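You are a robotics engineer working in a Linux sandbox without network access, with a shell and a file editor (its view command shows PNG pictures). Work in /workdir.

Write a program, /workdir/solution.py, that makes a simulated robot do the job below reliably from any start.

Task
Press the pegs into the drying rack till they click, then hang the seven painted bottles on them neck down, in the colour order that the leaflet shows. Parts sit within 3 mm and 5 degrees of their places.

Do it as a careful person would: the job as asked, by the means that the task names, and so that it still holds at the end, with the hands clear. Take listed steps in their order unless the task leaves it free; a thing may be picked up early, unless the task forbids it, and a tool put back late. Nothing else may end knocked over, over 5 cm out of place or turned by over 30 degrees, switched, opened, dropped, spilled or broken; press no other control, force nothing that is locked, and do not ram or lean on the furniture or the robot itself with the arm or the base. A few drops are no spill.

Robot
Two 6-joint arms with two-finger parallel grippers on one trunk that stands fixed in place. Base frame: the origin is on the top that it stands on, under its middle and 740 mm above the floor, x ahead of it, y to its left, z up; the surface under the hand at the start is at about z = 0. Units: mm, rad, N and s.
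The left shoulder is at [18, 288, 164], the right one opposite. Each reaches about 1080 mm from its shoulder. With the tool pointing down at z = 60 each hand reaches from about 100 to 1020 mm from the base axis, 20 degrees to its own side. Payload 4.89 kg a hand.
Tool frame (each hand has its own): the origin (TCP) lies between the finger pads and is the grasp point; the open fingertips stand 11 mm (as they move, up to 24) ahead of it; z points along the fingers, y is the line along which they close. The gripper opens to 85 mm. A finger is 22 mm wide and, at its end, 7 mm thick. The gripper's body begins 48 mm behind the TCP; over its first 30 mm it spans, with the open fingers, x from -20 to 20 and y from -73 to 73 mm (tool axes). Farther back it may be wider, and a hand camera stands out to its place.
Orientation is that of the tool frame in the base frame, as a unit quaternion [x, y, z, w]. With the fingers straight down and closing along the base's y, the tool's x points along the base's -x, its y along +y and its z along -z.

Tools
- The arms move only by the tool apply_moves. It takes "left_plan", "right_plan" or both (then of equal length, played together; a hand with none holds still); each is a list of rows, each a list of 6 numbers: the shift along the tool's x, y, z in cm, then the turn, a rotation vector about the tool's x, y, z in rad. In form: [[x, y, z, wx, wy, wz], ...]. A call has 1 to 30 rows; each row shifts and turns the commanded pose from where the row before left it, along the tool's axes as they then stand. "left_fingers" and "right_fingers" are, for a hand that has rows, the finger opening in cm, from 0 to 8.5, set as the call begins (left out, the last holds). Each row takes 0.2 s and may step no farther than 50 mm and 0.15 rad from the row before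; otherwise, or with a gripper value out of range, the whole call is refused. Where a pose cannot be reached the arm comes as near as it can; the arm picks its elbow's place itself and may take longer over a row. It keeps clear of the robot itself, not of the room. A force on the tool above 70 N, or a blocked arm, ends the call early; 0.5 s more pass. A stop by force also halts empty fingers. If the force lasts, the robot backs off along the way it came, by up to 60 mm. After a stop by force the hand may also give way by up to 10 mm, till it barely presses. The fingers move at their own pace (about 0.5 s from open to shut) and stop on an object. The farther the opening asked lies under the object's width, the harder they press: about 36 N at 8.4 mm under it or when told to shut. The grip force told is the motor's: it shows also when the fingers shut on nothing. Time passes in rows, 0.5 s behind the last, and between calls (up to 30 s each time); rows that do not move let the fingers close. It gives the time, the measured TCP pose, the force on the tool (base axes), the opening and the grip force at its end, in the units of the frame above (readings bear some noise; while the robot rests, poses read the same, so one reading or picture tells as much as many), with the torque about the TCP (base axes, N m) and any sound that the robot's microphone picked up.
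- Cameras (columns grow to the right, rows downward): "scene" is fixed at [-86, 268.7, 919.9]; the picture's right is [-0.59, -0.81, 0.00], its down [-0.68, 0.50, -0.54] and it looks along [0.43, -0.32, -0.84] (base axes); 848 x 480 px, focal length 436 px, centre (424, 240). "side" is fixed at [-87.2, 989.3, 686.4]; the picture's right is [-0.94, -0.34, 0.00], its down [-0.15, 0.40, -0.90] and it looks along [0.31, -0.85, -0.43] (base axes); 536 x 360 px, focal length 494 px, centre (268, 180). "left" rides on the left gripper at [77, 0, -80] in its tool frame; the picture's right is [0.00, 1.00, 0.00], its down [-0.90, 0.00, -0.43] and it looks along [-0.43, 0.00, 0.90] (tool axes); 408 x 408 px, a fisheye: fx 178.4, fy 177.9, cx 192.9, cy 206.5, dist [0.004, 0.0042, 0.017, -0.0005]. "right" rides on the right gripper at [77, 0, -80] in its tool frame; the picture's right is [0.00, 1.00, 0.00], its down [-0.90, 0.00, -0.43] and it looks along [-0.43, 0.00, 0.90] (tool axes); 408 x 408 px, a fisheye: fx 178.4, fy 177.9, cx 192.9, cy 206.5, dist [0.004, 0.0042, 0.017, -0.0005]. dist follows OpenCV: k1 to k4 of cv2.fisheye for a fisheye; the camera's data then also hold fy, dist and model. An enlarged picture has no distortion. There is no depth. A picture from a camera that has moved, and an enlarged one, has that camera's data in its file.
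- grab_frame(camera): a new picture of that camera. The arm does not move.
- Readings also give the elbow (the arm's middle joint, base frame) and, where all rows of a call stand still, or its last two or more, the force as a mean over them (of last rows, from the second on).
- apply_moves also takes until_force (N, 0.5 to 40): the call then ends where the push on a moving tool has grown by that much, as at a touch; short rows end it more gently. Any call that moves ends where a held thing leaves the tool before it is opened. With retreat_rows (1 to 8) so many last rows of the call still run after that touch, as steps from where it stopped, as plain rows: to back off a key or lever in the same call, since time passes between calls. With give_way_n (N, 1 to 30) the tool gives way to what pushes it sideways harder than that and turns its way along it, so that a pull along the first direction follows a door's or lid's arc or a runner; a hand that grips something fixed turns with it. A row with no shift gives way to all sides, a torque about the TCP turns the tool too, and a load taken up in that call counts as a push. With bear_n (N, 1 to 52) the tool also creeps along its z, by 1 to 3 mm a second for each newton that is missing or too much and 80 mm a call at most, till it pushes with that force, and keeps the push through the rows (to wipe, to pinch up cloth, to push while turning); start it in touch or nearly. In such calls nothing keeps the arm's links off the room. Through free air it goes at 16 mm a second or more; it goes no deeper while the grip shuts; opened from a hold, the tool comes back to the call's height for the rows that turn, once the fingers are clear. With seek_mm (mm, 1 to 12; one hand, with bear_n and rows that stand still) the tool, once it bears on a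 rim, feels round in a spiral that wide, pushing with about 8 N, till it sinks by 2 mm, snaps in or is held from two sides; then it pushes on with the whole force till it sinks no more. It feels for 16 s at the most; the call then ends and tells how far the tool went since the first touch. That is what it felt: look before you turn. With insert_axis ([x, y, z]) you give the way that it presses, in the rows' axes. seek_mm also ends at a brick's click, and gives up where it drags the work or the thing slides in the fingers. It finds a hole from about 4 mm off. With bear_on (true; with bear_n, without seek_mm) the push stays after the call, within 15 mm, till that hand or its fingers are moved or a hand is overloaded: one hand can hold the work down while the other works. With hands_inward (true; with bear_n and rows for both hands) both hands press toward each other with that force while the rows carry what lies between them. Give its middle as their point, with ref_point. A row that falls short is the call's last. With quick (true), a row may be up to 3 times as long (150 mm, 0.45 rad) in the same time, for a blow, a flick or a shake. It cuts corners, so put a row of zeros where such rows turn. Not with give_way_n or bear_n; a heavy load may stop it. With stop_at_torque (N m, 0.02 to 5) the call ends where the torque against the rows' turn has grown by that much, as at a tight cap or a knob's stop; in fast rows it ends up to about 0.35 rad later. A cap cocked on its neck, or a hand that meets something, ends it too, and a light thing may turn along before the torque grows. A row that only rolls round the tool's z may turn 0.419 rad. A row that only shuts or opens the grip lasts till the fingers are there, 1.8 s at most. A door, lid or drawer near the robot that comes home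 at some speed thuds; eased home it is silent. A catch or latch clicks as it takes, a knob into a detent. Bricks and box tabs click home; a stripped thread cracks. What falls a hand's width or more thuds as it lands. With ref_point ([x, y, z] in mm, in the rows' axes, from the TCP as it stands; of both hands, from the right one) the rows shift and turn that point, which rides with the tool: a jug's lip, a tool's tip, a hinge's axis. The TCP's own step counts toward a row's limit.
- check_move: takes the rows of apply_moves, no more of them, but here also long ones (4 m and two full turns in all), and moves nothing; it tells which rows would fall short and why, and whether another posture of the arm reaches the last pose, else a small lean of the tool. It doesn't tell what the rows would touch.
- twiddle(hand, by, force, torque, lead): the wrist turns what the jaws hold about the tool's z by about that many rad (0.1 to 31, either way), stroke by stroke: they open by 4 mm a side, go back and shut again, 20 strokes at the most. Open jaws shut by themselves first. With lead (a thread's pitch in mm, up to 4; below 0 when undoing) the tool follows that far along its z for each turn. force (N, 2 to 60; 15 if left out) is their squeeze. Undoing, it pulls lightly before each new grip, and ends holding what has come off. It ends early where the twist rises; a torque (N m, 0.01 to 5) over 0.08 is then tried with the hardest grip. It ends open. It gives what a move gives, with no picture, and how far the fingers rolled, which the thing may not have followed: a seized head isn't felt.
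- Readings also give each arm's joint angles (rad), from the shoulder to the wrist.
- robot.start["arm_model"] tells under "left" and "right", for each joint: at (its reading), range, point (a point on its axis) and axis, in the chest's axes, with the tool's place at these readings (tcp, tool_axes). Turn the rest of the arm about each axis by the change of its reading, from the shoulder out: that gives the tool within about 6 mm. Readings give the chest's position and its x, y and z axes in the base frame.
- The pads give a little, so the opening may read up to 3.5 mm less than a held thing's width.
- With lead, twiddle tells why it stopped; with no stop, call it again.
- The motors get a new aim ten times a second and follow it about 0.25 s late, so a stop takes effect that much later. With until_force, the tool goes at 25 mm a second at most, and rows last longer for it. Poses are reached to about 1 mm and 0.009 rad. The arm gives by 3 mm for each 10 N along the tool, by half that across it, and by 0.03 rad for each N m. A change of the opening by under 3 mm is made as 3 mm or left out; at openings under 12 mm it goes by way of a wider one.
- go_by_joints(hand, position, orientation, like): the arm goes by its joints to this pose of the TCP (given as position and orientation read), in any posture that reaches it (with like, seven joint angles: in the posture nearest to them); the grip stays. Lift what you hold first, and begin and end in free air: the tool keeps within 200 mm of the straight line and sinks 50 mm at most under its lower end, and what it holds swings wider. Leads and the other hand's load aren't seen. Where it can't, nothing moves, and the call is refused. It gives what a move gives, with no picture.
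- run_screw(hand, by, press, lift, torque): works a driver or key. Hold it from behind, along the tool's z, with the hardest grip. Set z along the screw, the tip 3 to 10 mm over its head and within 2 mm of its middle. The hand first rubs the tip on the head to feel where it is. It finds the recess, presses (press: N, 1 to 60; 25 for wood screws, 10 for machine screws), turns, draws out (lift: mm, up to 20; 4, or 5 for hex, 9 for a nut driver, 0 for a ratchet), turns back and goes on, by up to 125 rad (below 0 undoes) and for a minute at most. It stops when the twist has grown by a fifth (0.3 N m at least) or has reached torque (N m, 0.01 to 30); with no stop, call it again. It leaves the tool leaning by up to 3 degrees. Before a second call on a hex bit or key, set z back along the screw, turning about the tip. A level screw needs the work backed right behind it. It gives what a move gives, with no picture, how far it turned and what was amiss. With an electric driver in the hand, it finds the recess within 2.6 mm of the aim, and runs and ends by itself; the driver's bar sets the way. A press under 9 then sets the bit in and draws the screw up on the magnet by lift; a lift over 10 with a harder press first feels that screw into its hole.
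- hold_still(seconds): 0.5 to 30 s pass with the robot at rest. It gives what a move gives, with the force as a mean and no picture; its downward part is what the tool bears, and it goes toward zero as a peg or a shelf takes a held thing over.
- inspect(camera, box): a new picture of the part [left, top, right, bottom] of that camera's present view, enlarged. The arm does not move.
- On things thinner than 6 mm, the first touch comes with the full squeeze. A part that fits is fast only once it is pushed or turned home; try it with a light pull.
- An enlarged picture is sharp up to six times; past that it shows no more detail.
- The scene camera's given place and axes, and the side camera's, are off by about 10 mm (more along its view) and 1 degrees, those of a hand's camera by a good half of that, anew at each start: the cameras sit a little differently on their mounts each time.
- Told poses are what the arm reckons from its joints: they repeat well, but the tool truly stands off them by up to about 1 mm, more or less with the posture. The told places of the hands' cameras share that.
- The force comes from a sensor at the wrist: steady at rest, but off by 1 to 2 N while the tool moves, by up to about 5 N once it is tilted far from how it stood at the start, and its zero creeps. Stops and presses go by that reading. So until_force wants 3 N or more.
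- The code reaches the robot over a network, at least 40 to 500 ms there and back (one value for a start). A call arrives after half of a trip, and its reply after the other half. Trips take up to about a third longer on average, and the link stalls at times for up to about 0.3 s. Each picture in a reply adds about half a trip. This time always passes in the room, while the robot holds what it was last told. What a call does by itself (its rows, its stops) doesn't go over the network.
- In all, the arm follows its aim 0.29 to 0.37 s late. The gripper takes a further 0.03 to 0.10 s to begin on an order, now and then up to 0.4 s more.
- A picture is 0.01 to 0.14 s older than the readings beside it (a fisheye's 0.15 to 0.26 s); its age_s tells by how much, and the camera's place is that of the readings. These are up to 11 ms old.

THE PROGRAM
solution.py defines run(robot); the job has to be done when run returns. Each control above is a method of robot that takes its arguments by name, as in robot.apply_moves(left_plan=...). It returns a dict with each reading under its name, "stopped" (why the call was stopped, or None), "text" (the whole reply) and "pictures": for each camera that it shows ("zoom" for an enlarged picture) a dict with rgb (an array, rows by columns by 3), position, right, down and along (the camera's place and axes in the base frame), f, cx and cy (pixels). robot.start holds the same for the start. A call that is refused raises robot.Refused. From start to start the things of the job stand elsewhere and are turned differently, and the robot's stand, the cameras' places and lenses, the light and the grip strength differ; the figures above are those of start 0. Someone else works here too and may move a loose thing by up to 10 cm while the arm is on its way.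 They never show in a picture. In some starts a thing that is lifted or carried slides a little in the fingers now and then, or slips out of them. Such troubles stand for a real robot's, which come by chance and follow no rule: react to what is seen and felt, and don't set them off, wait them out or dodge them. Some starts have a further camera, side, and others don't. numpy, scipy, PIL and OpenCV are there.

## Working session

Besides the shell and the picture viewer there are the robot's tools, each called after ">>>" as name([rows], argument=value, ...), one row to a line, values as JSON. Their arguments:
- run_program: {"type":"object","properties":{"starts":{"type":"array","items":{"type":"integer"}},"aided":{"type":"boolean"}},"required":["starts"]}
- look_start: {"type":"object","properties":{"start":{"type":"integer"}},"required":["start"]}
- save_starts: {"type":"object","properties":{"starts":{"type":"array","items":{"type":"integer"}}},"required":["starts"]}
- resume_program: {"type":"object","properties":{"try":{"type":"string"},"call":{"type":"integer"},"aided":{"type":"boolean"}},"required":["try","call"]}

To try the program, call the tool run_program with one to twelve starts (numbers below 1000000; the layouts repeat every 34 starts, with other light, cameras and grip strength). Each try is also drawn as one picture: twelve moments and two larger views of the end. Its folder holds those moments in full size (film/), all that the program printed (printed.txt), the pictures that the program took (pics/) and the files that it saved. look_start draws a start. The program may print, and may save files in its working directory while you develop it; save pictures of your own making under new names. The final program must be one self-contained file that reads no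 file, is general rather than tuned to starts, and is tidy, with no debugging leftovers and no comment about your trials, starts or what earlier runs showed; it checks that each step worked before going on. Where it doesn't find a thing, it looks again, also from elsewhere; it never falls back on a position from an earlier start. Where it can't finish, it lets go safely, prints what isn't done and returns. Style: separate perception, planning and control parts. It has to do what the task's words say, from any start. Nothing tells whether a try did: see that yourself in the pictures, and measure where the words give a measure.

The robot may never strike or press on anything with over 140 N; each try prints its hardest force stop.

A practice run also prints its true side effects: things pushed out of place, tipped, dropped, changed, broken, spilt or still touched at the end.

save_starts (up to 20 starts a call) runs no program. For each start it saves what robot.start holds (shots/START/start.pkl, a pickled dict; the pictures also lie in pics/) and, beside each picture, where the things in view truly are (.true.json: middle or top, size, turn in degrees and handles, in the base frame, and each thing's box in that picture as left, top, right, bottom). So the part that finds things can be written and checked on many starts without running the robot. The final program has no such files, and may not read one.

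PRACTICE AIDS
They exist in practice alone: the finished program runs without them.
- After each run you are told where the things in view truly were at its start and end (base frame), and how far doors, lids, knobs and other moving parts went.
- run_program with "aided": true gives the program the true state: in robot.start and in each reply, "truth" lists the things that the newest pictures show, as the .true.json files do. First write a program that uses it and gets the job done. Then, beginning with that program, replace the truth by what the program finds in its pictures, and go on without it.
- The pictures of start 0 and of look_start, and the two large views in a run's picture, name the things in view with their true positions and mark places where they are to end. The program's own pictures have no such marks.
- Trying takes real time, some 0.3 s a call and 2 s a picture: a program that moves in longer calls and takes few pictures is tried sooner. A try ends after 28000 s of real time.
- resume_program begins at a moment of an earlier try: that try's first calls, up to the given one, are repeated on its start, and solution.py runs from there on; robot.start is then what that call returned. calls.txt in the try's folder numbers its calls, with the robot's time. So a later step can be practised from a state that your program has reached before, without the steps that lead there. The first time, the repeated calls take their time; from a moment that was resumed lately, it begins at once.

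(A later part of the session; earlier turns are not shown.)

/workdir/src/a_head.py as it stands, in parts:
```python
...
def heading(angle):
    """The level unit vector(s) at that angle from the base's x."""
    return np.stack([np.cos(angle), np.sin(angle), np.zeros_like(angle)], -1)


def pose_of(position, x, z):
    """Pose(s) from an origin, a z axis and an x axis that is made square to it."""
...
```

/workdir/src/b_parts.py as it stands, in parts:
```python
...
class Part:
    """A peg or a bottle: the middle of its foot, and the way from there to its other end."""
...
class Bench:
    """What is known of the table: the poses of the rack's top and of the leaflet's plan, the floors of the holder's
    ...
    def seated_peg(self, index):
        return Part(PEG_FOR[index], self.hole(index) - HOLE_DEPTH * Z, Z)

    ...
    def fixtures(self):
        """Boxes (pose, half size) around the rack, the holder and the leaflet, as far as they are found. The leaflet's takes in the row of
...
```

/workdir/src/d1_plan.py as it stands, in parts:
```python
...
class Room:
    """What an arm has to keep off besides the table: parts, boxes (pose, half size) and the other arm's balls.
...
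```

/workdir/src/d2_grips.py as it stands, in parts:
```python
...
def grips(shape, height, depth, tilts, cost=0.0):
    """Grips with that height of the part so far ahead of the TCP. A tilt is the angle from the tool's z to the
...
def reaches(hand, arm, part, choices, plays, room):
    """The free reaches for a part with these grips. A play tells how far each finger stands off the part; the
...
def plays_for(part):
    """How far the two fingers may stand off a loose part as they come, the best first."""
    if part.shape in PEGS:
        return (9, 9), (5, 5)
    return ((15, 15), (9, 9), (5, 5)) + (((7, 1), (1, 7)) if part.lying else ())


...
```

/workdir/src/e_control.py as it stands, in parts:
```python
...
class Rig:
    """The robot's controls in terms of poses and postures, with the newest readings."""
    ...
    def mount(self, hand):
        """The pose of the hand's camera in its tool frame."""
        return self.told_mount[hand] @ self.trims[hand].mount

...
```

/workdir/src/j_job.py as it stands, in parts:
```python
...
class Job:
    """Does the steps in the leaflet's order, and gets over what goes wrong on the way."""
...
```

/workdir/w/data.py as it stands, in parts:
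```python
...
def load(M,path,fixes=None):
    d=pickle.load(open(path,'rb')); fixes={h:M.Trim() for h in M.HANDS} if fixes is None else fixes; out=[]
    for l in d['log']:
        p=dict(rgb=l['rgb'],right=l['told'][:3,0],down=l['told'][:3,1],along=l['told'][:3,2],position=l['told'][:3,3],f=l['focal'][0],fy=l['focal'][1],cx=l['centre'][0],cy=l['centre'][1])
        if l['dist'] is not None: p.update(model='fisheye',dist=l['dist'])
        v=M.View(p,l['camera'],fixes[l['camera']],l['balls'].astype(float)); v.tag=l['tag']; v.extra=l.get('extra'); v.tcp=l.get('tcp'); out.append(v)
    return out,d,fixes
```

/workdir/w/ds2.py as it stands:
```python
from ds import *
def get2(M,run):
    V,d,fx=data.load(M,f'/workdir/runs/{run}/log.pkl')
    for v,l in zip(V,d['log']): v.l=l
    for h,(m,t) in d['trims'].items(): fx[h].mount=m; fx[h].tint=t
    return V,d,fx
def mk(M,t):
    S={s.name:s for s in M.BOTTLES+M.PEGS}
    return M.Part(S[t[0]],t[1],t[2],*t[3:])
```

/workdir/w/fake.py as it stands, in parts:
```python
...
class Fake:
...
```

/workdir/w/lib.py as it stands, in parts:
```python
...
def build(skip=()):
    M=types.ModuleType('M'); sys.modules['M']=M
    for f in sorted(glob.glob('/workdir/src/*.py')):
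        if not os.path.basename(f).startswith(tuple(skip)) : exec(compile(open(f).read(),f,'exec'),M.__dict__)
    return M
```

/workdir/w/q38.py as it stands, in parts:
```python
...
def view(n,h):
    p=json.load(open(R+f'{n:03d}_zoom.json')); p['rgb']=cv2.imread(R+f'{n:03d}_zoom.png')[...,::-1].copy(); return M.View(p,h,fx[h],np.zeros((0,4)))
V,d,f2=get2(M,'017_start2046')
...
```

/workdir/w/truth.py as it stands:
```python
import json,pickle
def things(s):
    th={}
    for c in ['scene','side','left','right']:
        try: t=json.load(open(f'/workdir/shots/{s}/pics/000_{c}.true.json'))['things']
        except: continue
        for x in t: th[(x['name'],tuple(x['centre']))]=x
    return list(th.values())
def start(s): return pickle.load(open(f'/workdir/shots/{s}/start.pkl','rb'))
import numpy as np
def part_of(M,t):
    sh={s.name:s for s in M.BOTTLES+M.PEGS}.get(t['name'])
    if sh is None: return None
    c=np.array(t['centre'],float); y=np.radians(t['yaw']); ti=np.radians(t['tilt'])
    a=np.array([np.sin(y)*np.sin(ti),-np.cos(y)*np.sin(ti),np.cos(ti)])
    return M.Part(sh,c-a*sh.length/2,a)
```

>>> run_program(starts=[2112,2114,2041,2049,2054,2055,2056,2057,2058,2059,2060,2061])

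```text
start 2112: the program ran to its end; ended at 1403 s after 715 calls; force stops 0; side effects: none; picture: runs/019_start2112/film.png
truly, at the start (base frame, mm): mini bottle middle [250.0, -466.0, 59.0], turned -90.0 degrees; mini bottle middle [254.0, -403.0, 59.0], turned 141.0 degrees; mini bottle middle [298.0, -276.0, 59.0], turned 162.0 degrees; mini bottle middle [138.0, -310.0, 20.0], turned -87.0 degrees; cordial bottle middle [325.0, -530.0, 74.0], turned 175.0 degrees; cordial bottle middle [371.0, -298.0, 74.0], turned -180.0 degrees; cordial bottle middle [373.0, -677.0, 65.0], turned 121.0 degrees; short peg middle [460.0, -299.0, 80.0], turned -90.0 degrees; short peg middle [460.0, -383.0, 80.0], turned -90.0 degrees; short peg middle [460.0, -425.0, 80.0], turned -90.0 degrees; short peg middle [460.0, -551.0, 80.0], turned -90.0 degrees; long peg middle [460.0, -341.0, 95.0], turned -90.0 degrees; long peg middle [460.0, -467.0, 95.0], turned -90.0 degrees; long peg middle [460.0, -509.0, 95.0], turned -90.0 degrees; bottle board middle [350.0, -425.0, 22.0], turned -90.0 degrees; fingertip dauber middle [432.0, 75.0, 50.0], turned -90.0 degrees
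truly, at the end (base frame, mm): mini bottle middle [245.0, 21.0, 98.0], turned -16.0 degrees; mini bottle middle [243.0, -50.0, 98.0], turned 175.0 degrees; mini bottle middle [245.0, -119.0, 98.0], turned -26.0 degrees; mini bottle middle [245.0, -190.0, 98.0], turned -1.0 degrees; cordial bottle middle [315.0, -154.0, 113.0], turned -93.0 degrees; cordial bottle middle [316.0, -85.0, 113.0], turned -30.0 degrees; cordial bottle middle [315.0, -15.0, 113.0], turned -45.0 degrees; short peg middle [244.0, 20.0, 75.0], turned -30.0 degrees; short peg middle [244.0, -50.0, 75.0], turned -29.0 degrees; short peg middle [244.0, -120.0, 75.0], turned -29.0 degrees; short peg middle [244.0, -191.0, 75.0], turned -30.0 degrees; long peg middle [316.0, -15.0, 90.0], turned -45.0 degrees; long peg middle [316.0, -85.0, 90.0], turned -29.0 degrees; long peg middle [316.0, -155.0, 90.0], turned -29.0 degrees; drying rack leaflet middle [614.0, -169.0, 133.0], turned -92.0 degrees; drying rack middle [280.0, -85.0, 14.0], turned -90.0 degrees
Trying again: the pink mini bottle does not go over its peg.
Trying again: the pink mini bottle does not go over its peg.
Trying again: the pink mini bottle does not go over its peg.
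Trying again: the pink mini bottle does not go over its peg.
Setback: the pink mini bottle does not get to its place.
Trying again: the pink mini bottle does not go over its peg.
Trying again: the pink mini bottle does not go over its peg.
Trying again: the pink mini bottle does not go over its peg.
Trying again: the pink mini bottle does not go over its peg.
Setback: the pink mini bottle does not get to its place.
All pegs are pressed home and all bottles hang.

start 2114: the program ran to its end; ended at 1025 s after 516 calls; force stops 0; side effects: none; picture: runs/019_start2114/film.png
truly, at the start (base frame, mm): mini bottle middle [263.0, -178.0, 59.0], turned -95.0 degrees; mini bottle middle [136.0, -105.0, 20.0], turned 88.0 degrees; mini bottle middle [371.0, 110.0, 20.0], turned 180.0 degrees; mini bottle middle [283.0, -113.0, 59.0], turned -50.0 degrees; cordial bottle middle [388.0, -349.0, 65.0], turned -41.0 degrees; cordial bottle middle [383.0, 12.0, 74.0], turned 144.0 degrees; cordial bottle middle [382.0, -219.0, 74.0], turned 25.0 degrees; short peg middle [460.0, 1.0, 80.0], turned -90.0 degrees; short peg middle [460.0, -83.0, 80.0], turned -90.0 degrees; short peg middle [460.0, -125.0, 80.0], turned -90.0 degrees; short peg middle [460.0, -251.0, 80.0], turned -90.0 degrees; long peg middle [460.0, -41.0, 95.0], turned -90.0 degrees; long peg middle [460.0, -167.0, 95.0], turned -90.0 degrees; long peg middle [460.0, -209.0, 95.0], turned -90.0 degrees; drying rack leaflet middle [625.0, 51.0, 133.0], turned -92.0 degrees; bottle board middle [350.0, -125.0, 22.0], turned -90.0 degrees
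truly, at the end (base frame, mm): mini bottle middle [243.0, 320.0, 98.0], turned -45.0 degrees; mini bottle middle [244.0, 251.0, 98.0], turned 78.0 degrees; mini bottle middle [245.0, 180.0, 98.0], turned -164.0 degrees; mini bottle middle [244.0, 111.0, 98.0], turned 155.0 degrees; cordial bottle middle [317.0, 145.0, 113.0], turned -154.0 degrees; cordial bottle middle [316.0, 214.0, 113.0], turned 96.0 degrees; cordial bottle middle [316.0, 286.0, 113.0], turned -160.0 degrees; short peg middle [244.0, 250.0, 75.0], turned -62.0 degrees; short peg middle [244.0, 180.0, 75.0], turned -60.0 degrees; short peg middle [244.0, 110.0, 75.0], turned -56.0 degrees; short peg middle [244.0, 320.0, 75.0], turned -32.0 degrees; long peg middle [316.0, 285.0, 90.0], turned -59.0 degrees; long peg middle [316.0, 215.0, 90.0], turned -43.0 degrees; long peg middle [316.0, 145.0, 90.0], turned -43.0 degrees; drying rack middle [280.0, 215.0, 14.0], turned -90.0 degrees; fingertip dauber middle [431.0, 375.0, 50.0], turned -90.0 degrees
Setback: the blue mini bottle rests at another height than it seemed from afar.
All pegs are pressed home and all bottles hang.

start 2041: the program ran to its end; ended at 914 s after 471 calls; force stops 0; side effects: none; picture: runs/019_start2041/film.png
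truly, at the start (base frame, mm): mini bottle middle [235.0, -170.0, 59.0], turned 1.0 degrees; mini bottle middle [310.0, -140.0, 59.0], turned 130.0 degrees; mini bottle middle [149.0, 96.0, 20.0], turned 91.0 degrees; mini bottle middle [234.0, -75.0, 59.0], turned 65.0 degrees; cordial bottle middle [527.0, -118.0, 65.0], turned 14.0 degrees; cordial bottle middle [299.0, 81.0, 74.0], turned 177.0 degrees; cordial bottle middle [475.0, -255.0, 65.0], turned -100.0 degrees; short peg middle [460.0, 101.0, 80.0], turned -90.0 degrees; short peg middle [460.0, 17.0, 80.0], turned -90.0 degrees; short peg middle [460.0, -25.0, 80.0], turned -90.0 degrees; short peg middle [460.0, -151.0, 80.0], turned -90.0 degrees; long peg middle [460.0, 59.0, 95.0], turned -90.0 degrees; long peg middle [460.0, -67.0, 95.0], turned -90.0 degrees; long peg middle [460.0, -109.0, 95.0], turned -90.0 degrees; drying rack leaflet middle [607.0, 157.0, 133.0], turned -90.0 degrees; bottle board middle [350.0, -25.0, 22.0], turned -90.0 degrees
truly, at the end (base frame, mm): mini bottle middle [243.0, 420.0, 98.0], turned -1.0 degrees; mini bottle middle [244.0, 350.0, 98.0], turned 126.0 degrees; mini bottle middle [244.0, 279.0, 98.0], turned -111.0 degrees; mini bottle middle [244.0, 211.0, 98.0], turned 117.0 degrees; cordial bottle middle [317.0, 385.0, 113.0], turned -149.0 degrees; cordial bottle middle [316.0, 314.0, 113.0], turned 63.0 degrees; cordial bottle middle [317.0, 244.0, 113.0], turned -79.0 degrees; short peg middle [244.0, 210.0, 75.0], turned -89.0 degrees; short peg middle [245.0, 421.0, 75.0], turned 133.0 degrees; short peg middle [244.0, 350.0, 75.0], turned -13.0 degrees; short peg middle [244.0, 280.0, 75.0], turned -45.0 degrees; long peg middle [316.0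, 315.0, 90.0], turned -60.0 degrees; long peg middle [316.0, 385.0, 90.0], turned -31.0 degrees; long peg middle [316.0, 245.0, 90.0], turned -61.0 degrees; drying rack middle [280.0, 315.0, 14.0], turned -90.0 degrees; fingertip dauber middle [432.0, 475.0, 50.0], turned -90.0 degrees
All pegs are pressed home and all bottles hang.

start 2049: the program ran to its end; ended at 1027 s after 581 calls; force stops 0; side effects: none; picture: runs/019_start2049/film.png
truly, at the start (base frame, mm): mini bottle middle [250.0, -66.0, 59.0], turned -90.0 degrees; mini bottle middle [277.0, -165.0, 59.0], turned 101.0 degrees; mini bottle middle [211.0, 90.0, 59.0], turned -40.0 degrees; mini bottle middle [259.0, -1.0, 59.0], turned -147.0 degrees; cordial bottle middle [373.0, -258.0, 65.0], turned 171.0 degrees; cordial bottle middle [352.0, 36.0, 74.0], turned -132.0 degrees; cordial bottle middle [533.0, -224.0, 65.0], turned 62.0 degrees; short peg middle [460.0, 101.0, 80.0], turned -90.0 degrees; short peg middle [460.0, 17.0, 80.0], turned -90.0 degrees; short peg middle [460.0, -25.0, 80.0], turned -90.0 degrees; short peg middle [460.0, -151.0, 80.0], turned -90.0 degrees; long peg middle [460.0, 59.0, 95.0], turned -90.0 degrees; long peg middle [460.0, -67.0, 95.0], turned -90.0 degrees; long peg middle [460.0, -109.0, 95.0], turned -90.0 degrees; drying rack leaflet middle [611.0, 246.0, 133.0], turned -91.0 degrees; bottle board middle [350.0, -25.0, 22.0], turned -90.0 degrees
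truly, at the end (base frame, mm): mini bottle middle [243.0, 421.0, 98.0], turned 75.0 degrees; mini bottle middle [245.0, 350.0, 98.0], turned 168.0 degrees; mini bottle middle [245.0, 281.0, 98.0], turned -35.0 degrees; mini bottle middle [245.0, 210.0, 98.0], turned 55.0 degrees; cordial bottle middle [318.0, 245.0, 113.0], turned 40.0 degrees; cordial bottle middle [317.0, 315.0, 113.0], turned -18.0 degrees; cordial bottle middle [317.0, 386.0, 113.0], turned 132.0 degrees; short peg middle [244.0, 210.0, 75.0], turned -75.0 degrees; short peg middle [244.0, 420.0, 75.0], turned -116.0 degrees; short peg middle [244.0, 350.0, 75.0], turned -60.0 degrees; short peg middle [244.0, 280.0, 75.0], turned -44.0 degrees; long peg middle [316.0, 385.0, 90.0], turned -45.0 degrees; long peg middle [316.0, 315.0, 90.0], turned -47.0 degrees; long peg middle [316.0, 245.0, 90.0], turned -60.0 degrees; drying rack middle [280.0, 315.0, 14.0], turned -90.0 degrees; bottle board middle [350.0, -23.0, 22.0], turned -90.0 degrees
Setback: the blue mini bottle is no longer in its place.
Setback: the blue mini bottle has left the right hand.
All pegs are pressed home and all bottles hang.

start 2054: the program ran to its end; ended at 937 s after 494 calls; force stops 0; side effects: none; picture: runs/019_start2054/film.png
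truly, at the start (base frame, mm): mini bottle middle [316.0, -636.0, 59.0], turned 125.0 degrees; mini bottle middle [226.0, -628.0, 59.0], turned 2.0 degrees; mini bottle middle [239.0, -407.0, 59.0], turned -135.0 degrees; mini bottle middle [389.0, -453.0, 59.0], turned -102.0 degrees; cordial bottle middle [360.0, -750.0, 65.0], turned 149.0 degrees; cordial bottle middle [314.0, -397.0, 74.0], turned -90.0 degrees; cordial bottle middle [391.0, -638.0, 74.0], turned -74.0 degrees; short peg middle [460.0, -399.0, 80.0], turned -90.0 degrees; short peg middle [460.0, -483.0, 80.0], turned -90.0 degrees; short peg middle [460.0, -525.0, 80.0], turned -90.0 degrees; short peg middle [460.0, -651.0, 80.0], turned -90.0 degrees; long peg middle [460.0, -441.0, 95.0], turned -90.0 degrees; long peg middle [460.0, -567.0, 95.0], turned -90.0 degrees; long peg middle [460.0, -609.0, 95.0], turned -90.0 degrees; fingertip dauber middle [432.0, -25.0, 50.0], turned -90.0 degrees; drying rack middle [280.0, -185.0, 14.0], turned -90.0 degrees
truly, at the end (base frame, mm): mini bottle middle [243.0, -290.0, 98.0], turned -66.0 degrees; mini bottle middle [244.0, -149.0, 98.0], turned 28.0 degrees; mini bottle middle [243.0, -221.0, 98.0], turned 60.0 degrees; mini bottle middle [243.0, -80.0, 98.0], turned -153.0 degrees; cordial bottle middle [315.0, -255.0, 113.0], turned -74.0 degrees; cordial bottle middle [316.0, -185.0, 113.0], turned -180.0 degrees; cordial bottle middle [316.0, -115.0, 113.0], turned 149.0 degrees; short peg middle [244.0, -80.0, 75.0], turned -28.0 degrees; short peg middle [244.0, -150.0, 75.0], turned -31.0 degrees; short peg middle [244.0, -220.0, 75.0], turned -45.0 degrees; short peg middle [244.0, -290.0, 75.0], turned -46.0 degrees; long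 peg middle [316.0, -185.0, 90.0], turned -45.0 degrees; long peg middle [316.0, -255.0, 90.0], turned -46.0 degrees; long peg middle [316.0, -115.0, 90.0], turned -17.0 degrees; drying rack middle [280.0, -185.0, 14.0], turned -90.0 degrees; fingertip dauber middle [432.0, -25.0, 50.0], turned -90.0 degrees
All pegs are pressed home and all bottles hang.

start 2055: the program ran to its end; ended at 878 s after 486 calls; force stops 0; side effects: none; picture: runs/019_start2055/film.png
truly, at the start (base frame, mm): mini bottle middle [216.0, -266.0, 59.0], turned -113.0 degrees; mini bottle middle [303.0, -296.0, 59.0], turned 93.0 degrees; mini bottle middle [145.0, -101.0, 20.0], turned 89.0 degrees; mini bottle middle [140.0, -179.0, 20.0], turned 93.0 degrees; cordial bottle middle [539.0, -281.0, 65.0], turned 121.0 degrees; cordial bottle middle [294.0, -112.0, 74.0], turned 71.0 degrees; cordial bottle middle [384.0, -237.0, 74.0], turned 21.0 degrees; short peg middle [460.0, -99.0, 80.0], turned -90.0 degrees; short peg middle [460.0, -183.0, 80.0], turned -90.0 degrees; short peg middle [460.0, -225.0, 80.0], turned -90.0 degrees; short peg middle [460.0, -351.0, 80.0], turned -90.0 degrees; long peg middle [460.0, -141.0, 95.0], turned -90.0 degrees; long peg middle [460.0, -267.0, 95.0], turned -90.0 degrees; long peg middle [460.0, -309.0, 95.0], turned -90.0 degrees; drying rack leaflet middle [614.0, 24.0, 133.0], turned -88.0 degrees; bottle board middle [350.0, -225.0, 22.0], turned -90.0 degrees
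truly, at the end (base frame, mm): mini bottle middle [244.0, 221.0, 98.0], turned -53.0 degrees; mini bottle middle [245.0, 150.0, 98.0], turned 72.0 degrees; mini bottle middle [244.0, 80.0, 98.0], turned -98.0 degrees; mini bottle middle [243.0, 10.0, 98.0], turned -137.0 degrees; cordial bottle middle [317.0, 45.0, 113.0], turned 15.0 degrees; cordial bottle middle [317.0, 116.0, 113.0], turned 138.0 degrees; cordial bottle middle [316.0, 185.0, 113.0], turned -170.0 degrees; short peg middle [244.0, 150.0, 75.0], turned -44.0 degrees; short peg middle [244.0, 10.0, 75.0], turned -30.0 degrees; long peg middle [316.0, 185.0, 90.0], turned -60.0 degrees; long peg middle [316.0, 115.0, 90.0], turned -44.0 degrees; long peg middle [316.0, 45.0, 90.0], turned -45.0 degrees; drying rack middle [280.0, 115.0, 14.0], turned -90.0 degrees; fingertip dauber middle [431.0, 275.0, 50.0], turned -90.0 degrees; drying rack leaflet middle [614.0, 24.0, 133.0], turned -88.0 degrees
All pegs are pressed home and all bottles hang.

start 2056: the program ran to its end; ended at 885 s after 490 calls; force stops 0; side effects: none; picture: runs/019_start2056/film.png
truly, at the start (base frame, mm): mini bottle middle [225.0, -126.0, 59.0], turned -114.0 degrees; mini bottle middle [291.0, -259.0, 59.0], turned 149.0 degrees; mini bottle middle [239.0, -49.0, 59.0], turned -167.0 degrees; mini bottle middle [384.0, -61.0, 59.0], turned 49.0 degrees; cordial bottle middle [365.0, -207.0, 74.0], turned -63.0 degrees; cordial bottle middle [409.0, 21.0, 74.0], turned 171.0 degrees; cordial bottle middle [350.0, -125.0, 74.0], turned -90.0 degrees; short peg middle [460.0, 1.0, 80.0], turned -90.0 degrees; short peg middle [460.0, -83.0, 80.0], turned -90.0 degrees; short peg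 middle [460.0, -125.0, 80.0], turned -90.0 degrees; short peg middle [460.0, -251.0, 80.0], turned -90.0 degrees; long peg middle [460.0, -41.0, 95.0], turned -90.0 degrees; long peg middle [460.0, -167.0, 95.0], turned -90.0 degrees; long peg middle [460.0, -209.0, 95.0], turned -90.0 degrees; drying rack leaflet middle [621.0, 156.0, 133.0], turned -91.0 degrees; bottle board middle [350.0, -125.0, 22.0], turned -90.0 degrees
truly, at the end (base frame, mm): mini bottle middle [245.0, 110.0, 98.0], turned -19.0 degrees; mini bottle middle [243.0, 250.0, 98.0], turned 60.0 degrees; mini bottle middle [245.0, 180.0, 98.0], turned 32.0 degrees; mini bottle middle [244.0, 320.0, 98.0], turned -168.0 degrees; cordial bottle middle [316.0, 145.0, 113.0], turned -86.0 degrees; cordial bottle middle [316.0, 216.0, 113.0], turned 54.0 degrees; cordial bottle middle [314.0, 284.0, 113.0], turned -60.0 degrees; short peg middle [244.0, 250.0, 75.0], turned -60.0 degrees; short peg middle [244.0, 180.0, 75.0], turned -61.0 degrees; short peg middle [244.0, 110.0, 75.0], turned -59.0 degrees; short peg middle [244.0, 320.0, 75.0], turned -30.0 degrees; long peg middle [316.0, 285.0, 90.0], turned -60.0 degrees; long peg middle [316.0, 215.0, 90.0], turned -45.0 degrees; long peg middle [316.0, 145.0, 90.0], turned -45.0 degrees; drying rack middle [280.0, 215.0, 14.0], turned -90.0 degrees; fingertip dauber middle [432.0, 375.0, 50.0], turned -90.0 degrees
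All pegs are pressed home and all bottles hang.

start 2057: the program ran to its end; ended at 973 s after 538 calls; force stops 0; side effects: none; picture: runs/019_start2057/film.png
truly, at the start (base frame, mm): mini bottle middle [320.0, -118.0, 59.0], turned -29.0 degrees; mini bottle middle [269.0, -227.0, 59.0], turned -99.0 degrees; mini bottle middle [139.0, -14.0, 20.0], turned -91.0 degrees; mini bottle middle [401.0, -55.0, 59.0], turned -112.0 degrees; cordial bottle middle [391.0, -231.0, 74.0], turned -69.0 degrees; cordial bottle middle [315.0, -40.0, 74.0], turned 57.0 degrees; cordial bottle middle [353.0, -349.0, 65.0], turned -82.0 degrees; short peg middle [460.0, 1.0, 80.0], turned -90.0 degrees; short peg middle [460.0, -83.0, 80.0], turned -90.0 degrees; short peg middle [460.0, -125.0, 80.0], turned -90.0 degrees; short peg middle [460.0, -251.0, 80.0], turned -90.0 degrees; long peg middle [460.0, -41.0, 95.0], turned -90.0 degrees; long peg middle [460.0, -167.0, 95.0], turned -90.0 degrees; long peg middle [460.0, -209.0, 95.0], turned -90.0 degrees; drying rack leaflet middle [609.0, 132.0, 133.0], turned -88.0 degrees; bottle board middle [350.0, -125.0, 22.0], turned -90.0 degrees
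truly, at the end (base frame, mm): mini bottle middle [244.0, 109.0, 98.0], turned -136.0 degrees; mini bottle middle [245.0, 250.0, 98.0], turned -51.0 degrees; mini bottle middle [244.0, 180.0, 98.0], turned 64.0 degrees; mini bottle middle [245.0, 319.0, 98.0], turned 7.0 degrees; cordial bottle middle [317.0, 285.0, 113.0], turned -62.0 degrees; cordial bottle middle [317.0, 214.0, 113.0], turned 152.0 degrees; cordial bottle middle [316.0, 145.0, 113.0], turned -114.0 degrees; short peg middle [244.0, 250.0, 75.0], turned -60.0 degrees; short peg middle [244.0, 180.0, 75.0], turned -60.0 degrees; short peg middle [244.0, 110.0, 75.0], turned -59.0 degrees; short peg middle [244.0, 320.0, 75.0], turned -30.0 degrees; long peg middle [316.0, 285.0, 90.0], turned -59.0 degrees; long peg middle [316.0, 215.0, 90.0], turned -45.0 degrees; long peg middle [316.0, 145.0, 90.0], turned -45.0 degrees; drying rack middle [280.0, 215.0, 14.0], turned -90.0 degrees; fingertip dauber middle [431.0, 375.0, 50.0], turned -90.0 degrees
Setback: a move was stopped: stopped in row 5 (left hand): the held thing left the tool; the commanded pose is now the measured one.
Setback: the pink mini bottle has left the left hand.
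All pegs are pressed home and all bottles hang.

start 2058: the program ran to its end; ended at 886 s after 629 calls; force stops 0; side effects: none; picture: runs/019_start2058/film.png
truly, at the start (base frame, mm): mini bottle middle [413.0, 127.0, 59.0], turned 30.0 degrees; mini bottle middle [256.0, -106.0, 59.0], turned -26.0 degrees; mini bottle middle [344.0, 126.0, 59.0], turned 175.0 degrees; mini bottle middle [282.0, 38.0, 59.0], turned 1.0 degrees; cordial bottle middle [350.0, -15.0, 74.0], turned -73.0 degrees; cordial bottle middle [407.0, 58.0, 74.0], turned 10.0 degrees; cordial bottle middle [385.0, -261.0, 65.0], turned -39.0 degrees; short peg middle [461.0, 101.0, 80.0], turned -93.0 degrees; short peg middle [457.0, 17.0, 80.0], turned -93.0 degrees; short peg middle [454.0, -25.0, 80.0], turned -93.0 degrees; short peg middle [448.0, -150.0, 80.0], turned -93.0 degrees; long peg middle [459.0, 59.0, 95.0], turned -93.0 degrees; long peg middle [452.0, -66.0, 95.0], turned -93.0 degrees; long peg middle [450.0, -108.0, 95.0], turned -93.0 degrees; drying rack leaflet middle [616.0, 272.0, 133.0], turned -90.0 degrees; fingertip dauber middle [432.0, 475.0, 50.0], turned -90.0 degrees
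truly, at the end (base frame, mm): mini bottle middle [412.0, 127.0, 59.0], turned 30.0 degrees; mini bottle middle [256.0, -106.0, 59.0], turned -26.0 degrees; mini bottle middle [343.0, 126.0, 59.0], turned 175.0 degrees; mini bottle middle [282.0, 38.0, 59.0], turned 1.0 degrees; cordial bottle middle [349.0, -15.0, 74.0], turned -73.0 degrees; cordial bottle middle [406.0, 58.0, 74.0], turned 10.0 degrees; cordial bottle middle [385.0, -261.0, 65.0], turned -39.0 degrees; short peg middle [244.0, 210.0, 75.0], turned -78.0 degrees; short peg middle [244.0, 420.0, 75.0], turned -138.0 degrees; short peg middle [160.0, 397.0, 5.0], turned 25.0 degrees; short peg middle [244.0, 349.0, 75.0], turned -48.0 degrees; long peg middle [316.0, 385.0, 90.0], turned -49.0 degrees; long peg middle [316.0, 315.0, 90.0], turned -50.0 degrees; long peg middle [316.0, 245.0, 90.0], turned -61.0 degrees; fingertip dauber middle [432.0, 475.0, 50.0], turned -90.0 degrees; pink bottle middle [430.0, 700.0, 40.0], turned 0.0 degrees
Setback: the short peg has left the right hand.
Setback: no part that is wanted next is in reach.
Setback: no part that is wanted next is in reach.
Setback: no part that is wanted next is in reach.
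Setback: no part that is wanted next is in reach.
Stopping: there were too many setbacks in a row.
Not done: the short peg for place 6 is not pressed home; the cordial bottle for place 1 is not hung; the cordial bottle for place 2 is not hung; the cordial bottle for place 3 is not hung; the mini bottle for place 4 is not hung; the mini bottle for place 5 is not hung; the mini bottle for place 6 is not hung; the mini bottle for place 7 is not hung.

start 2059: the program ran to its end; ended at 879 s after 490 calls; force stops 0; side effects: none; picture: runs/019_start2059/film.png
truly, at the start (base frame, mm): mini bottle middle [250.0, -66.0, 59.0], turned -90.0 degrees; mini bottle middle [142.0, -270.0, 20.0], turned -89.0 degrees; mini bottle middle [217.0, 101.0, 59.0], turned -53.0 degrees; mini bottle middle [280.0, 19.0, 59.0], turned -176.0 degrees; cordial bottle middle [396.0, -132.0, 74.0], turned -169.0 degrees; cordial bottle middle [407.0, 58.0, 74.0], turned 120.0 degrees; cordial bottle middle [460.0, -238.0, 65.0], turned -114.0 degrees; short peg middle [460.0, 101.0, 80.0], turned -90.0 degrees; short peg middle [460.0, 17.0, 80.0], turned -90.0 degrees; short peg middle [460.0, -25.0, 80.0], turned -90.0 degrees; short peg middle [460.0, -151.0, 80.0], turned -90.0 degrees; long peg middle [460.0, 59.0, 95.0], turned -90.0 degrees; long peg middle [460.0, -67.0, 95.0], turned -90.0 degrees; long peg middle [460.0, -109.0, 95.0], turned -90.0 degrees; drying rack leaflet middle [605.0, 150.0, 133.0], turned -90.0 degrees; fingertip dauber middle [432.0, 475.0, 50.0], turned -90.0 degrees
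truly, at the end (base frame, mm): mini bottle middle [244.0, 210.0, 98.0], turned -90.0 degrees; mini bottle middle [244.0, 350.0, 98.0], turned -83.0 degrees; mini bottle middle [243.0, 279.0, 98.0], turned -50.0 degrees; mini bottle middle [244.0, 420.0, 98.0], turned 162.0 degrees; cordial bottle middle [316.0, 385.0, 113.0], turned 33.0 degrees; cordial bottle middle [316.0, 315.0, 113.0], turned 94.0 degrees; cordial bottle middle [315.0, 246.0, 113.0], turned -36.0 degrees; short peg middle [244.0, 210.0, 75.0], turned -76.0 degrees; short peg middle [244.0, 420.0, 75.0], turned -118.0 degrees; short peg middle [244.0, 350.0, 75.0], turned -60.0 degrees; short peg middle [244.0, 280.0, 75.0], turned -43.0 degrees; long peg middle [316.0, 385.0, 90.0], turned -45.0 degrees; long peg middle [316.0, 315.0, 90.0], turned -45.0 degrees; long peg middle [316.0, 245.0, 90.0], turned -60.0 degrees; drying rack leaflet middle [605.0, 150.0, 133.0], turned -90.0 degrees; drying rack middle [280.0, 315.0, 14.0], turned -90.0 degrees
All pegs are pressed home and all bottles hang.

start 2060: the program ran to its end; ended at 1136 s after 564 calls; force stops 0; side effects: none; picture: runs/019_start2060/film.png
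truly, at the start (base frame, mm): mini bottle middle [209.0, -166.0, 59.0], turned -88.0 degrees; mini bottle middle [279.0, -276.0, 59.0], turned 149.0 degrees; mini bottle middle [279.0, -200.0, 59.0], turned -124.0 degrees; mini bottle middle [211.0, -286.0, 59.0], turned 55.0 degrees; cordial bottle middle [386.0, -202.0, 74.0], turned 40.0 degrees; cordial bottle middle [254.0, -40.0, 74.0], turned -121.0 degrees; cordial bottle middle [540.0, -237.0, 65.0], turned 1.0 degrees; short peg middle [447.0, 0.0, 80.0], turned -88.0 degrees; short peg middle [449.0, -84.0, 80.0], turned -88.0 degrees; short peg middle [450.0, -126.0, 80.0], turned -88.0 degrees; short peg middle [454.0, -252.0, 80.0], turned -88.0 degrees; long peg middle [448.0, -42.0, 95.0], turned -88.0 degrees; long peg middle [451.0, -168.0, 95.0], turned -88.0 degrees; long peg middle [453.0, -210.0, 95.0], turned -88.0 degrees; drying rack leaflet middle [604.0, 144.0, 133.0], turned -92.0 degrees; bottle board middle [340.0, -130.0, 22.0], turned -88.0 degrees
truly, at the end (base frame, mm): mini bottle middle [245.0, 320.0, 98.0], turned -47.0 degrees; mini bottle middle [243.0, 250.0, 98.0], turned 30.0 degrees; mini bottle middle [245.0, 180.0, 98.0], turned -12.0 degrees; mini bottle middle [244.0, 110.0, 98.0], turned 81.0 degrees; cordial bottle middle [316.0, 145.0, 113.0], turned 140.0 degrees; cordial bottle middle [316.0, 215.0, 113.0], turned -44.0 degrees; cordial bottle middle [316.0, 287.0, 113.0], turned -150.0 degrees; short peg middle [244.0, 250.0, 75.0], turned -58.0 degrees; short peg middle [244.0, 180.0, 75.0], turned -58.0 degrees; short peg middle [244.0, 110.0, 75.0], turned -59.0 degrees; short peg middle [244.0, 320.0, 75.0], turned -28.0 degrees; long peg middle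 [316.0, 285.0, 90.0], turned -59.0 degrees; long peg middle [316.0, 215.0, 90.0], turned -60.0 degrees; long peg middle [316.0, 145.0, 90.0], turned -74.0 degrees; drying rack middle [280.0, 215.0, 14.0], turned -90.0 degrees
All pegs are pressed home and all bottles hang.

start 2061: the program ran to its end; ended at 838 s after 488 calls; force stops 0; side effects: none; picture: runs/019_start2061/film.png
truly, at the start (base frame, mm): mini bottle middle [226.0, -600.0, 59.0], turned 87.0 degrees; mini bottle middle [147.0, -675.0, 20.0], turned 92.0 degrees; mini bottle middle [304.0, -580.0, 59.0], turned -89.0 degrees; mini bottle middle [224.0, -459.0, 59.0], turned -172.0 degrees; cordial bottle middle [430.0, -782.0, 24.0], turned 177.0 degrees; cordial bottle middle [365.0, -473.0, 74.0], turned -79.0 degrees; cordial bottle middle [489.0, -785.0, 24.0], turned 4.0 degrees; short peg middle [460.0, -399.0, 80.0], turned -90.0 degrees; short peg middle [460.0, -483.0, 80.0], turned -90.0 degrees; short peg middle [460.0, -525.0, 80.0], turned -90.0 degrees; short peg middle [460.0, -651.0, 80.0], turned -90.0 degrees; long peg middle [460.0, -441.0, 95.0], turned -90.0 degrees; long peg middle [460.0, -567.0, 95.0], turned -90.0 degrees; long peg middle [460.0, -609.0, 95.0], turned -90.0 degrees; fingertip dauber middle [432.0, -25.0, 50.0], turned -90.0 degrees; bottle board middle [350.0, -525.0, 22.0], turned -90.0 degrees
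truly, at the end (base frame, mm): mini bottle middle [245.0, -290.0, 98.0], turned 167.0 degrees; mini bottle middle [243.0, -150.0, 98.0], turned -133.0 degrees; mini bottle middle [244.0, -221.0, 98.0], turned 149.0 degrees; mini bottle middle [244.0, -81.0, 98.0], turned 66.0 degrees; cordial bottle middle [318.0, -115.0, 113.0], turned -91.0 degrees; cordial bottle middle [316.0, -185.0, 113.0], turned -162.0 degrees; cordial bottle middle [317.0, -255.0, 113.0], turned -56.0 degrees; short peg middle [244.0, -80.0, 75.0], turned -30.0 degrees; short peg middle [244.0, -150.0, 75.0], turned -30.0 degrees; short peg middle [244.0, -220.0, 75.0], turned -45.0 degrees; short peg middle [244.0, -290.0, 75.0], turned -45.0 degrees; long peg middle [316.0, -185.0, 90.0], turned -47.0 degrees; long peg middle [316.0, -255.0, 90.0], turned -46.0 degrees; long peg middle [316.0, -115.0, 90.0], turned -15.0 degrees; drying rack middle [280.0, -185.0, 14.0], turned -90.0 degrees; fingertip dauber middle [432.0, -25.0, 50.0], turned -90.0 degrees
All pegs are pressed home and all bottles hang.
```

```bash
cd /workdir; cp solution.py w/solution_019.py; cmp solution.py runs/019_start2058/solution.py; ls runs/019_start2112/pics | grep zoom.png | tr '\n' ' ' | sed 's/_zoom.png//g'; echo; tail -330 runs/019_start2112/calls.txt | grep -n -i "stop" | head -40 | cut -c1-200
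```

```text
003 004 005 006 010 011 012 013 017 018 019 020 024 025 026 027 031 032 033 034 038 039 040 041 045 049 055 058 063 066 070 075 082 087 091 095 096 097 098 101 102 103 104 108 109 110 111 115 116 117 118 122 123 124 125 128 129 130 131 135 140 149 150 168 177 178 195 204 205 222 233 234 251 260 261 277 286 287 303 312 313 330 341 342 351 352 361 372 373 382 383 392 402 403 412 413 415 416 425 435 436 446 447 456 467 468 480 481 489 500 501 510 511 523 528 532 533 542 545 550 556 557 566 569 573 580 581 583 584 593 596 600 606 607 617 620 624 637 642 646 647 656 659 663 670 671 680 683 687 693 694 704 707 711 717 718 727 730 734 747 752 756 757 764 769 775 
```

View /workdir/runs/019_start2058/film.png

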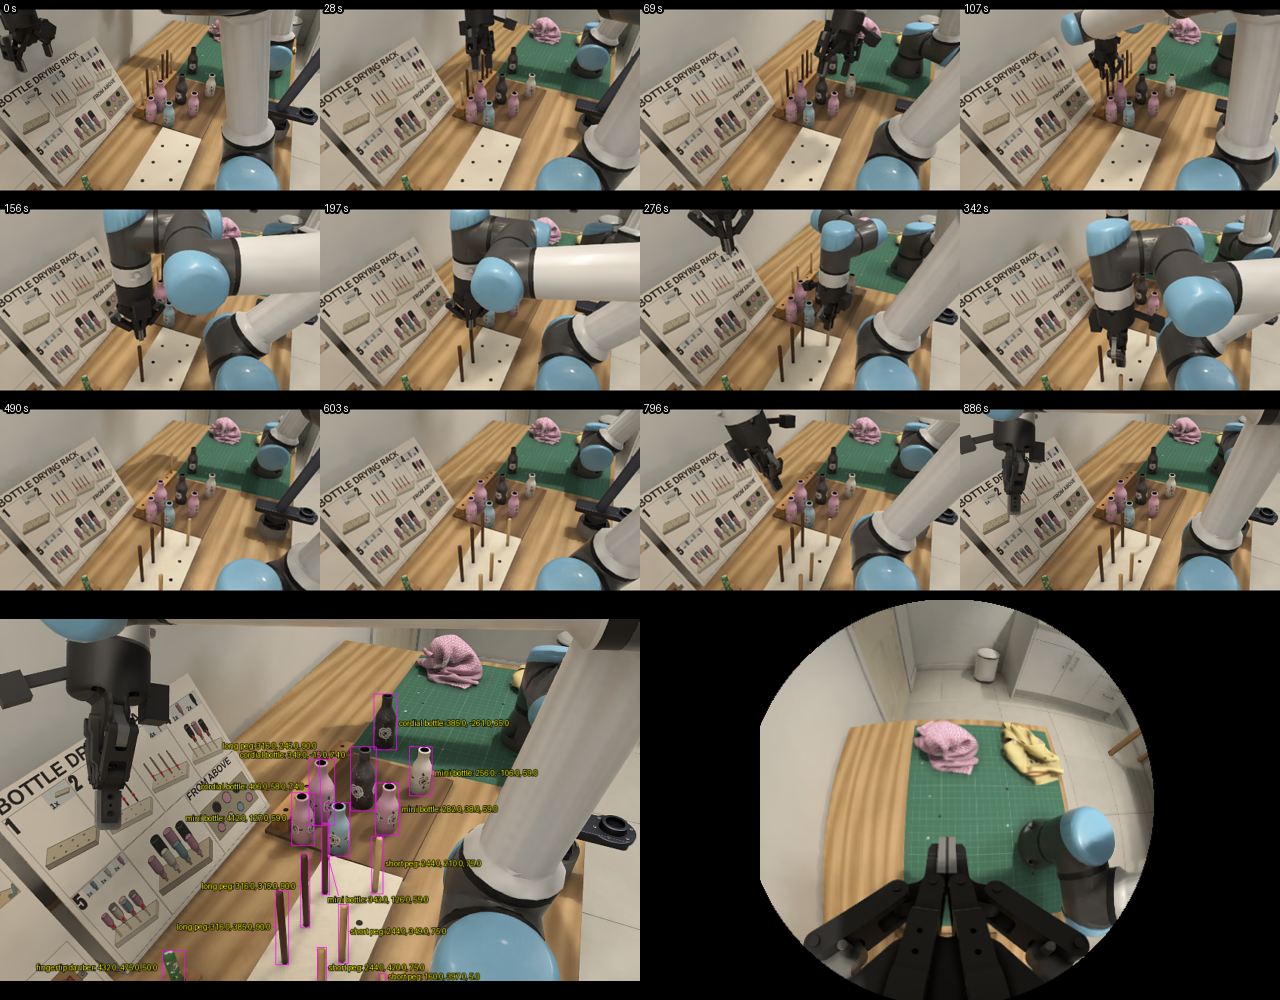

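```bash
cd /workdir/w; cat > q45.py <<'E'
from ds2 import *
from fake import Fake
M=build(); Z=M.Z
rig=M.Rig(Fake(18,M)); B=M.Bench(M.pose_of([280,315,28.],M.X,M.Z))
B.pegs={i:B.seated_peg(i) for i in range(7) if i!=5}
ax=M.heading(np.radians(115))
for s in (1,-1):
  p=M.Part(M.SHORT_PEG,np.array([160,397,5.])-s*ax*67.5,s*ax); print(p.foot.round())
  for caution in (0,-10,-20):
    room=M.Room(B.parts,B.fixtures(),caution=caution)
    for h in M.HANDS:
        R=M.reaches(h,rig.arms[h],p,M.grips(p.shape,45,19.5,(90,70,110,50,130))+M.grips(p.shape,14,19.5,(90,70,110,50,130))+M.grips(p.shape,14,15,(70,110,50,130)),M.plays_for(p),room)
        if R: print('  ',caution,h,[(r.grip.height,r.grip.load.axis.round(1).tolist(),round(r.cost)) for r in R][:5])
E
python q45.py; python - <<'E'
import cv2,numpy as np
R='/workdir/runs/019_start2112/pics/'
N=[500,501,510,511,523,528,532,533,556,557,580,581,583,584,606,607,637,642,646,647,670,671,693,694,717,718,747,752,756,757]
N=[523,528,532,533,556,557,580,581,583,584,606,607,637,642,646,647,670,671,747,752,756,757,510,511]
ims=[cv2.resize(cv2.imread(R+f'{n:03d}_zoom.png'),(240,240)) for n in N]
for im,n in zip(ims,N): cv2.putText(im,str(n),(3,16),0,0.55,(0,0,255),2)
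cv2.imwrite('a.png',np.vstack([np.hstack(ims[i:i+8]) for i in range(0,24,8)]))
E
```

```text
[189. 336.   5.]
[131. 458.   5.]
```

View /workdir/w/a.png

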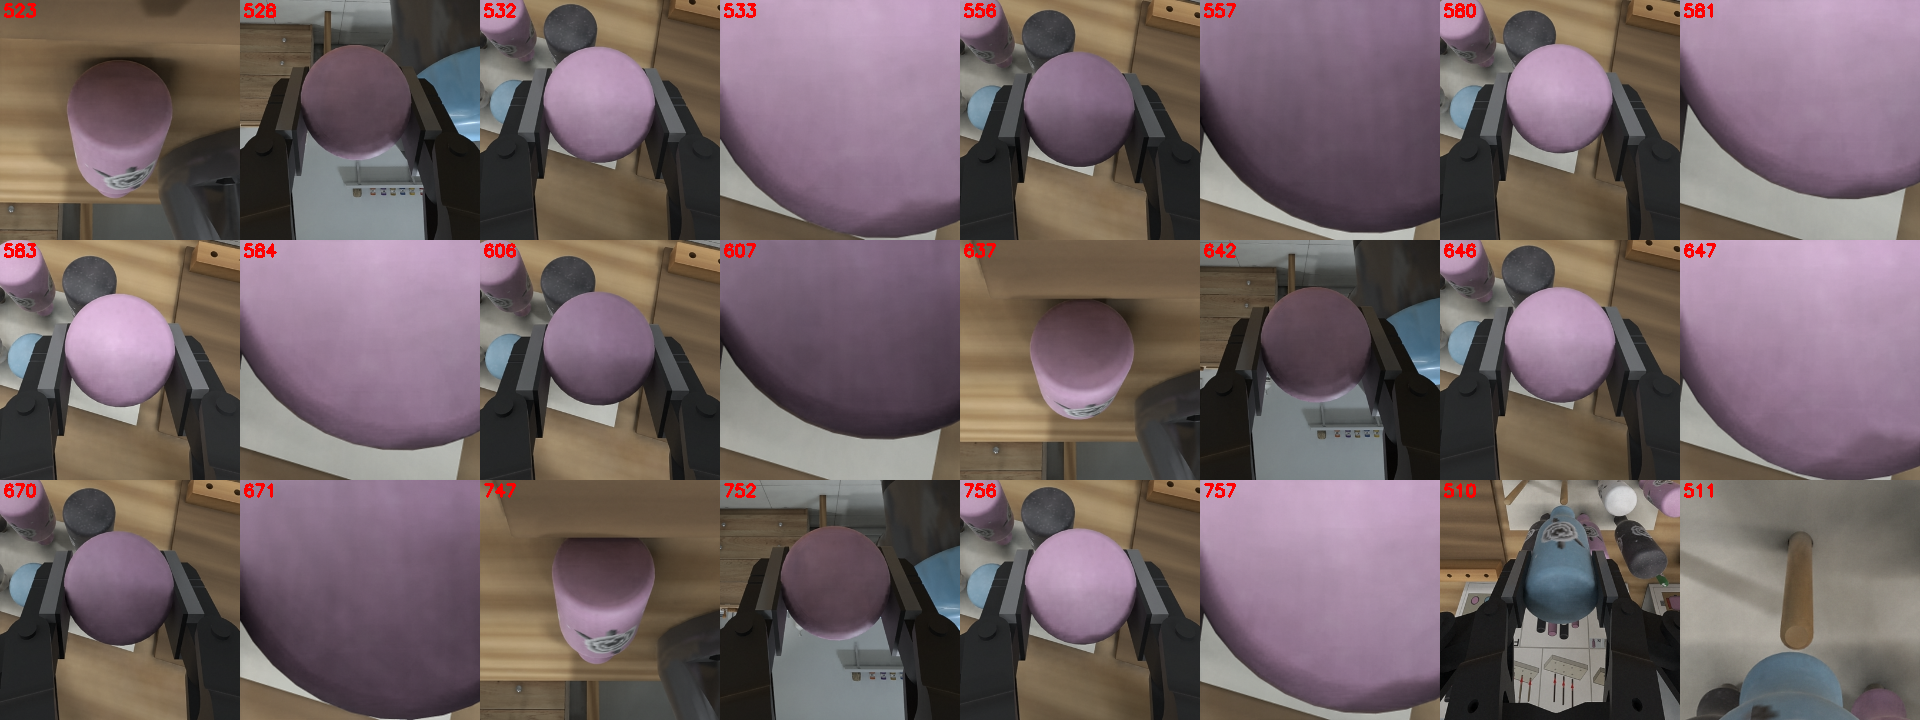

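```bash
cd /workdir; grep -h -A7 "====.*> [a-z]* \[[ -]*0.8" runs/01[1-5]*/out.txt | cut -c1-170 | head -50; cd w; cat > h10.py <<'E'
_ne=M.Job.next_errand
def ne(s):
    r=_ne(s)
    if r[1].part.lying: print(r[1].pick.hand[0],round(r[1].pick.grip.height),r[1].pick.grip.load.axis.round(1),'>',r[1].mount.hand[0],r[1].mount.grip.load.axis.round(1),end='; ')
    return r
M.Job.next_errand=ne
E
(HOOK=h10.py python t9.py 1 2 4 8 13 15 17 > o1.txt & HOOK=h10.py python t9.py 19 21 22 25 32 33 10 > o2.txt; wait); cat o1.txt o2.txt
```

```text
786 next_errand ==== 6 pink mini bottle [ 137. -308.   24.] left 16 [-0.8  0.   0.6] > left [-0.8  0.   0.6]
799 confirm c0.93/1.0 [ 2.6 -2.8 -1.9] err [ 1.9 -0.4  1.9] tilt 90.2/90
809 fit_load 1 c0.80/1.0 foot [0.1 0.5 1.9] end [-0.   0.4  1.8] err [ 1.  -0.6  1.3] tilt 90.1/90
816 fit_load 1 c0.82/1.0 foot [1.1 0.2 1.9] end [1.  0.2 1.8] err [ 1.  -0.8  0.6] tilt 179.8/180
816 sight_place c0.00/0.0 [0. 0. 0.]
823 feel short [-7.6 -0.7  5. ] F [-0.7 -1.1 -2.8]
845 hanging_at 3 c0.85/2.9 pink mini bottle [ 1.5  0.1 -0. ] err [ 1.4  0.5 -0.4] tilt 179.9/180
845 hanging_at 4 c0.78/3.0 white mini bottle [1.6 0.1 0.1] err [ 0.5  0.5 -0.3] tilt 179.7/180
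1 750 286 18 [5, 5, 3] r 46 [-1.  0.  0.] > l [0. 0. 1.]; OK
2 758 285 19 [5, 5, 2] r 46 [-1.  0.  0.] > l [-0.3  0.   1. ]; l 46 [-1.  0.  0.] > r [0. 0. 1.]; OK
4 741 283 22 [5, 5, 3] l 46 [1.  0.  0.2] > r [0. 0. 1.]; OK
8 761 285 35 [5, 5, 3] l 46 [-1.  0.  0.] > r [0. 0. 1.]; l 46 [-1.   0.   0.2] > r [0.5 0.  0.9]; OK
13 791 293 26 [5, 5, 3] l 46 [-1.  0.  0.] > r [0. 0. 1.]; l 90 [-0.9  0.  -0.3] > r [0. 0. 1.]; l 46 [-1.  0.  0.] > r [0.3 0.  1. ]; OK
15 783 290 25 [5, 5, 3] l 46 [-1.  0.  0.] > r [0. 0. 1.]; l 46 [-1.  0.  0.] > r [0. 0. 1.]; OK
17 783 289 36 [5, 5, 3] l 46 [-1.   0.   0.2] > r [-0.5  0.   0.9]; OK
19 761 289 21 [5, 5, 3] l 46 [1.  0.  0.2] > r [0. 0. 1.]; OK
21 731 279 16 [5, 5, 3] r 120 [-0.9  0.  -0.3] > l [0. 0. 1.]; r 60 [-0.9  0.  -0.3] > l [0. 0. 1.]; r 46 [-0.9  0.  -0.3] > l [0. 0. 1.]; OK
22 770 290 22 [5, 5, 3] r 46 [ 0.9  0.  -0.3] > l [0. 0. 1.]; l 46 [-1.  0.  0.] > r [0. 0. 1.]; OK
25 786 291 21 [5, 5, 3] l 46 [-1.  0.  0.] > r [0. 0. 1.]; OK
32 763 286 21 [5, 5, 3] r 46 [-1.  0.  0.] > l [-0.3  0.   1. ]; OK
33 748 283 17 [5, 5, 3] r 46 [-0.9  0.  -0.3] > l [0. 0. 1.]; OK
10 776 290 21 [5, 5, 3] l 46 [-1.  0.  0.] > r [0. 0. 1.]; OK
```

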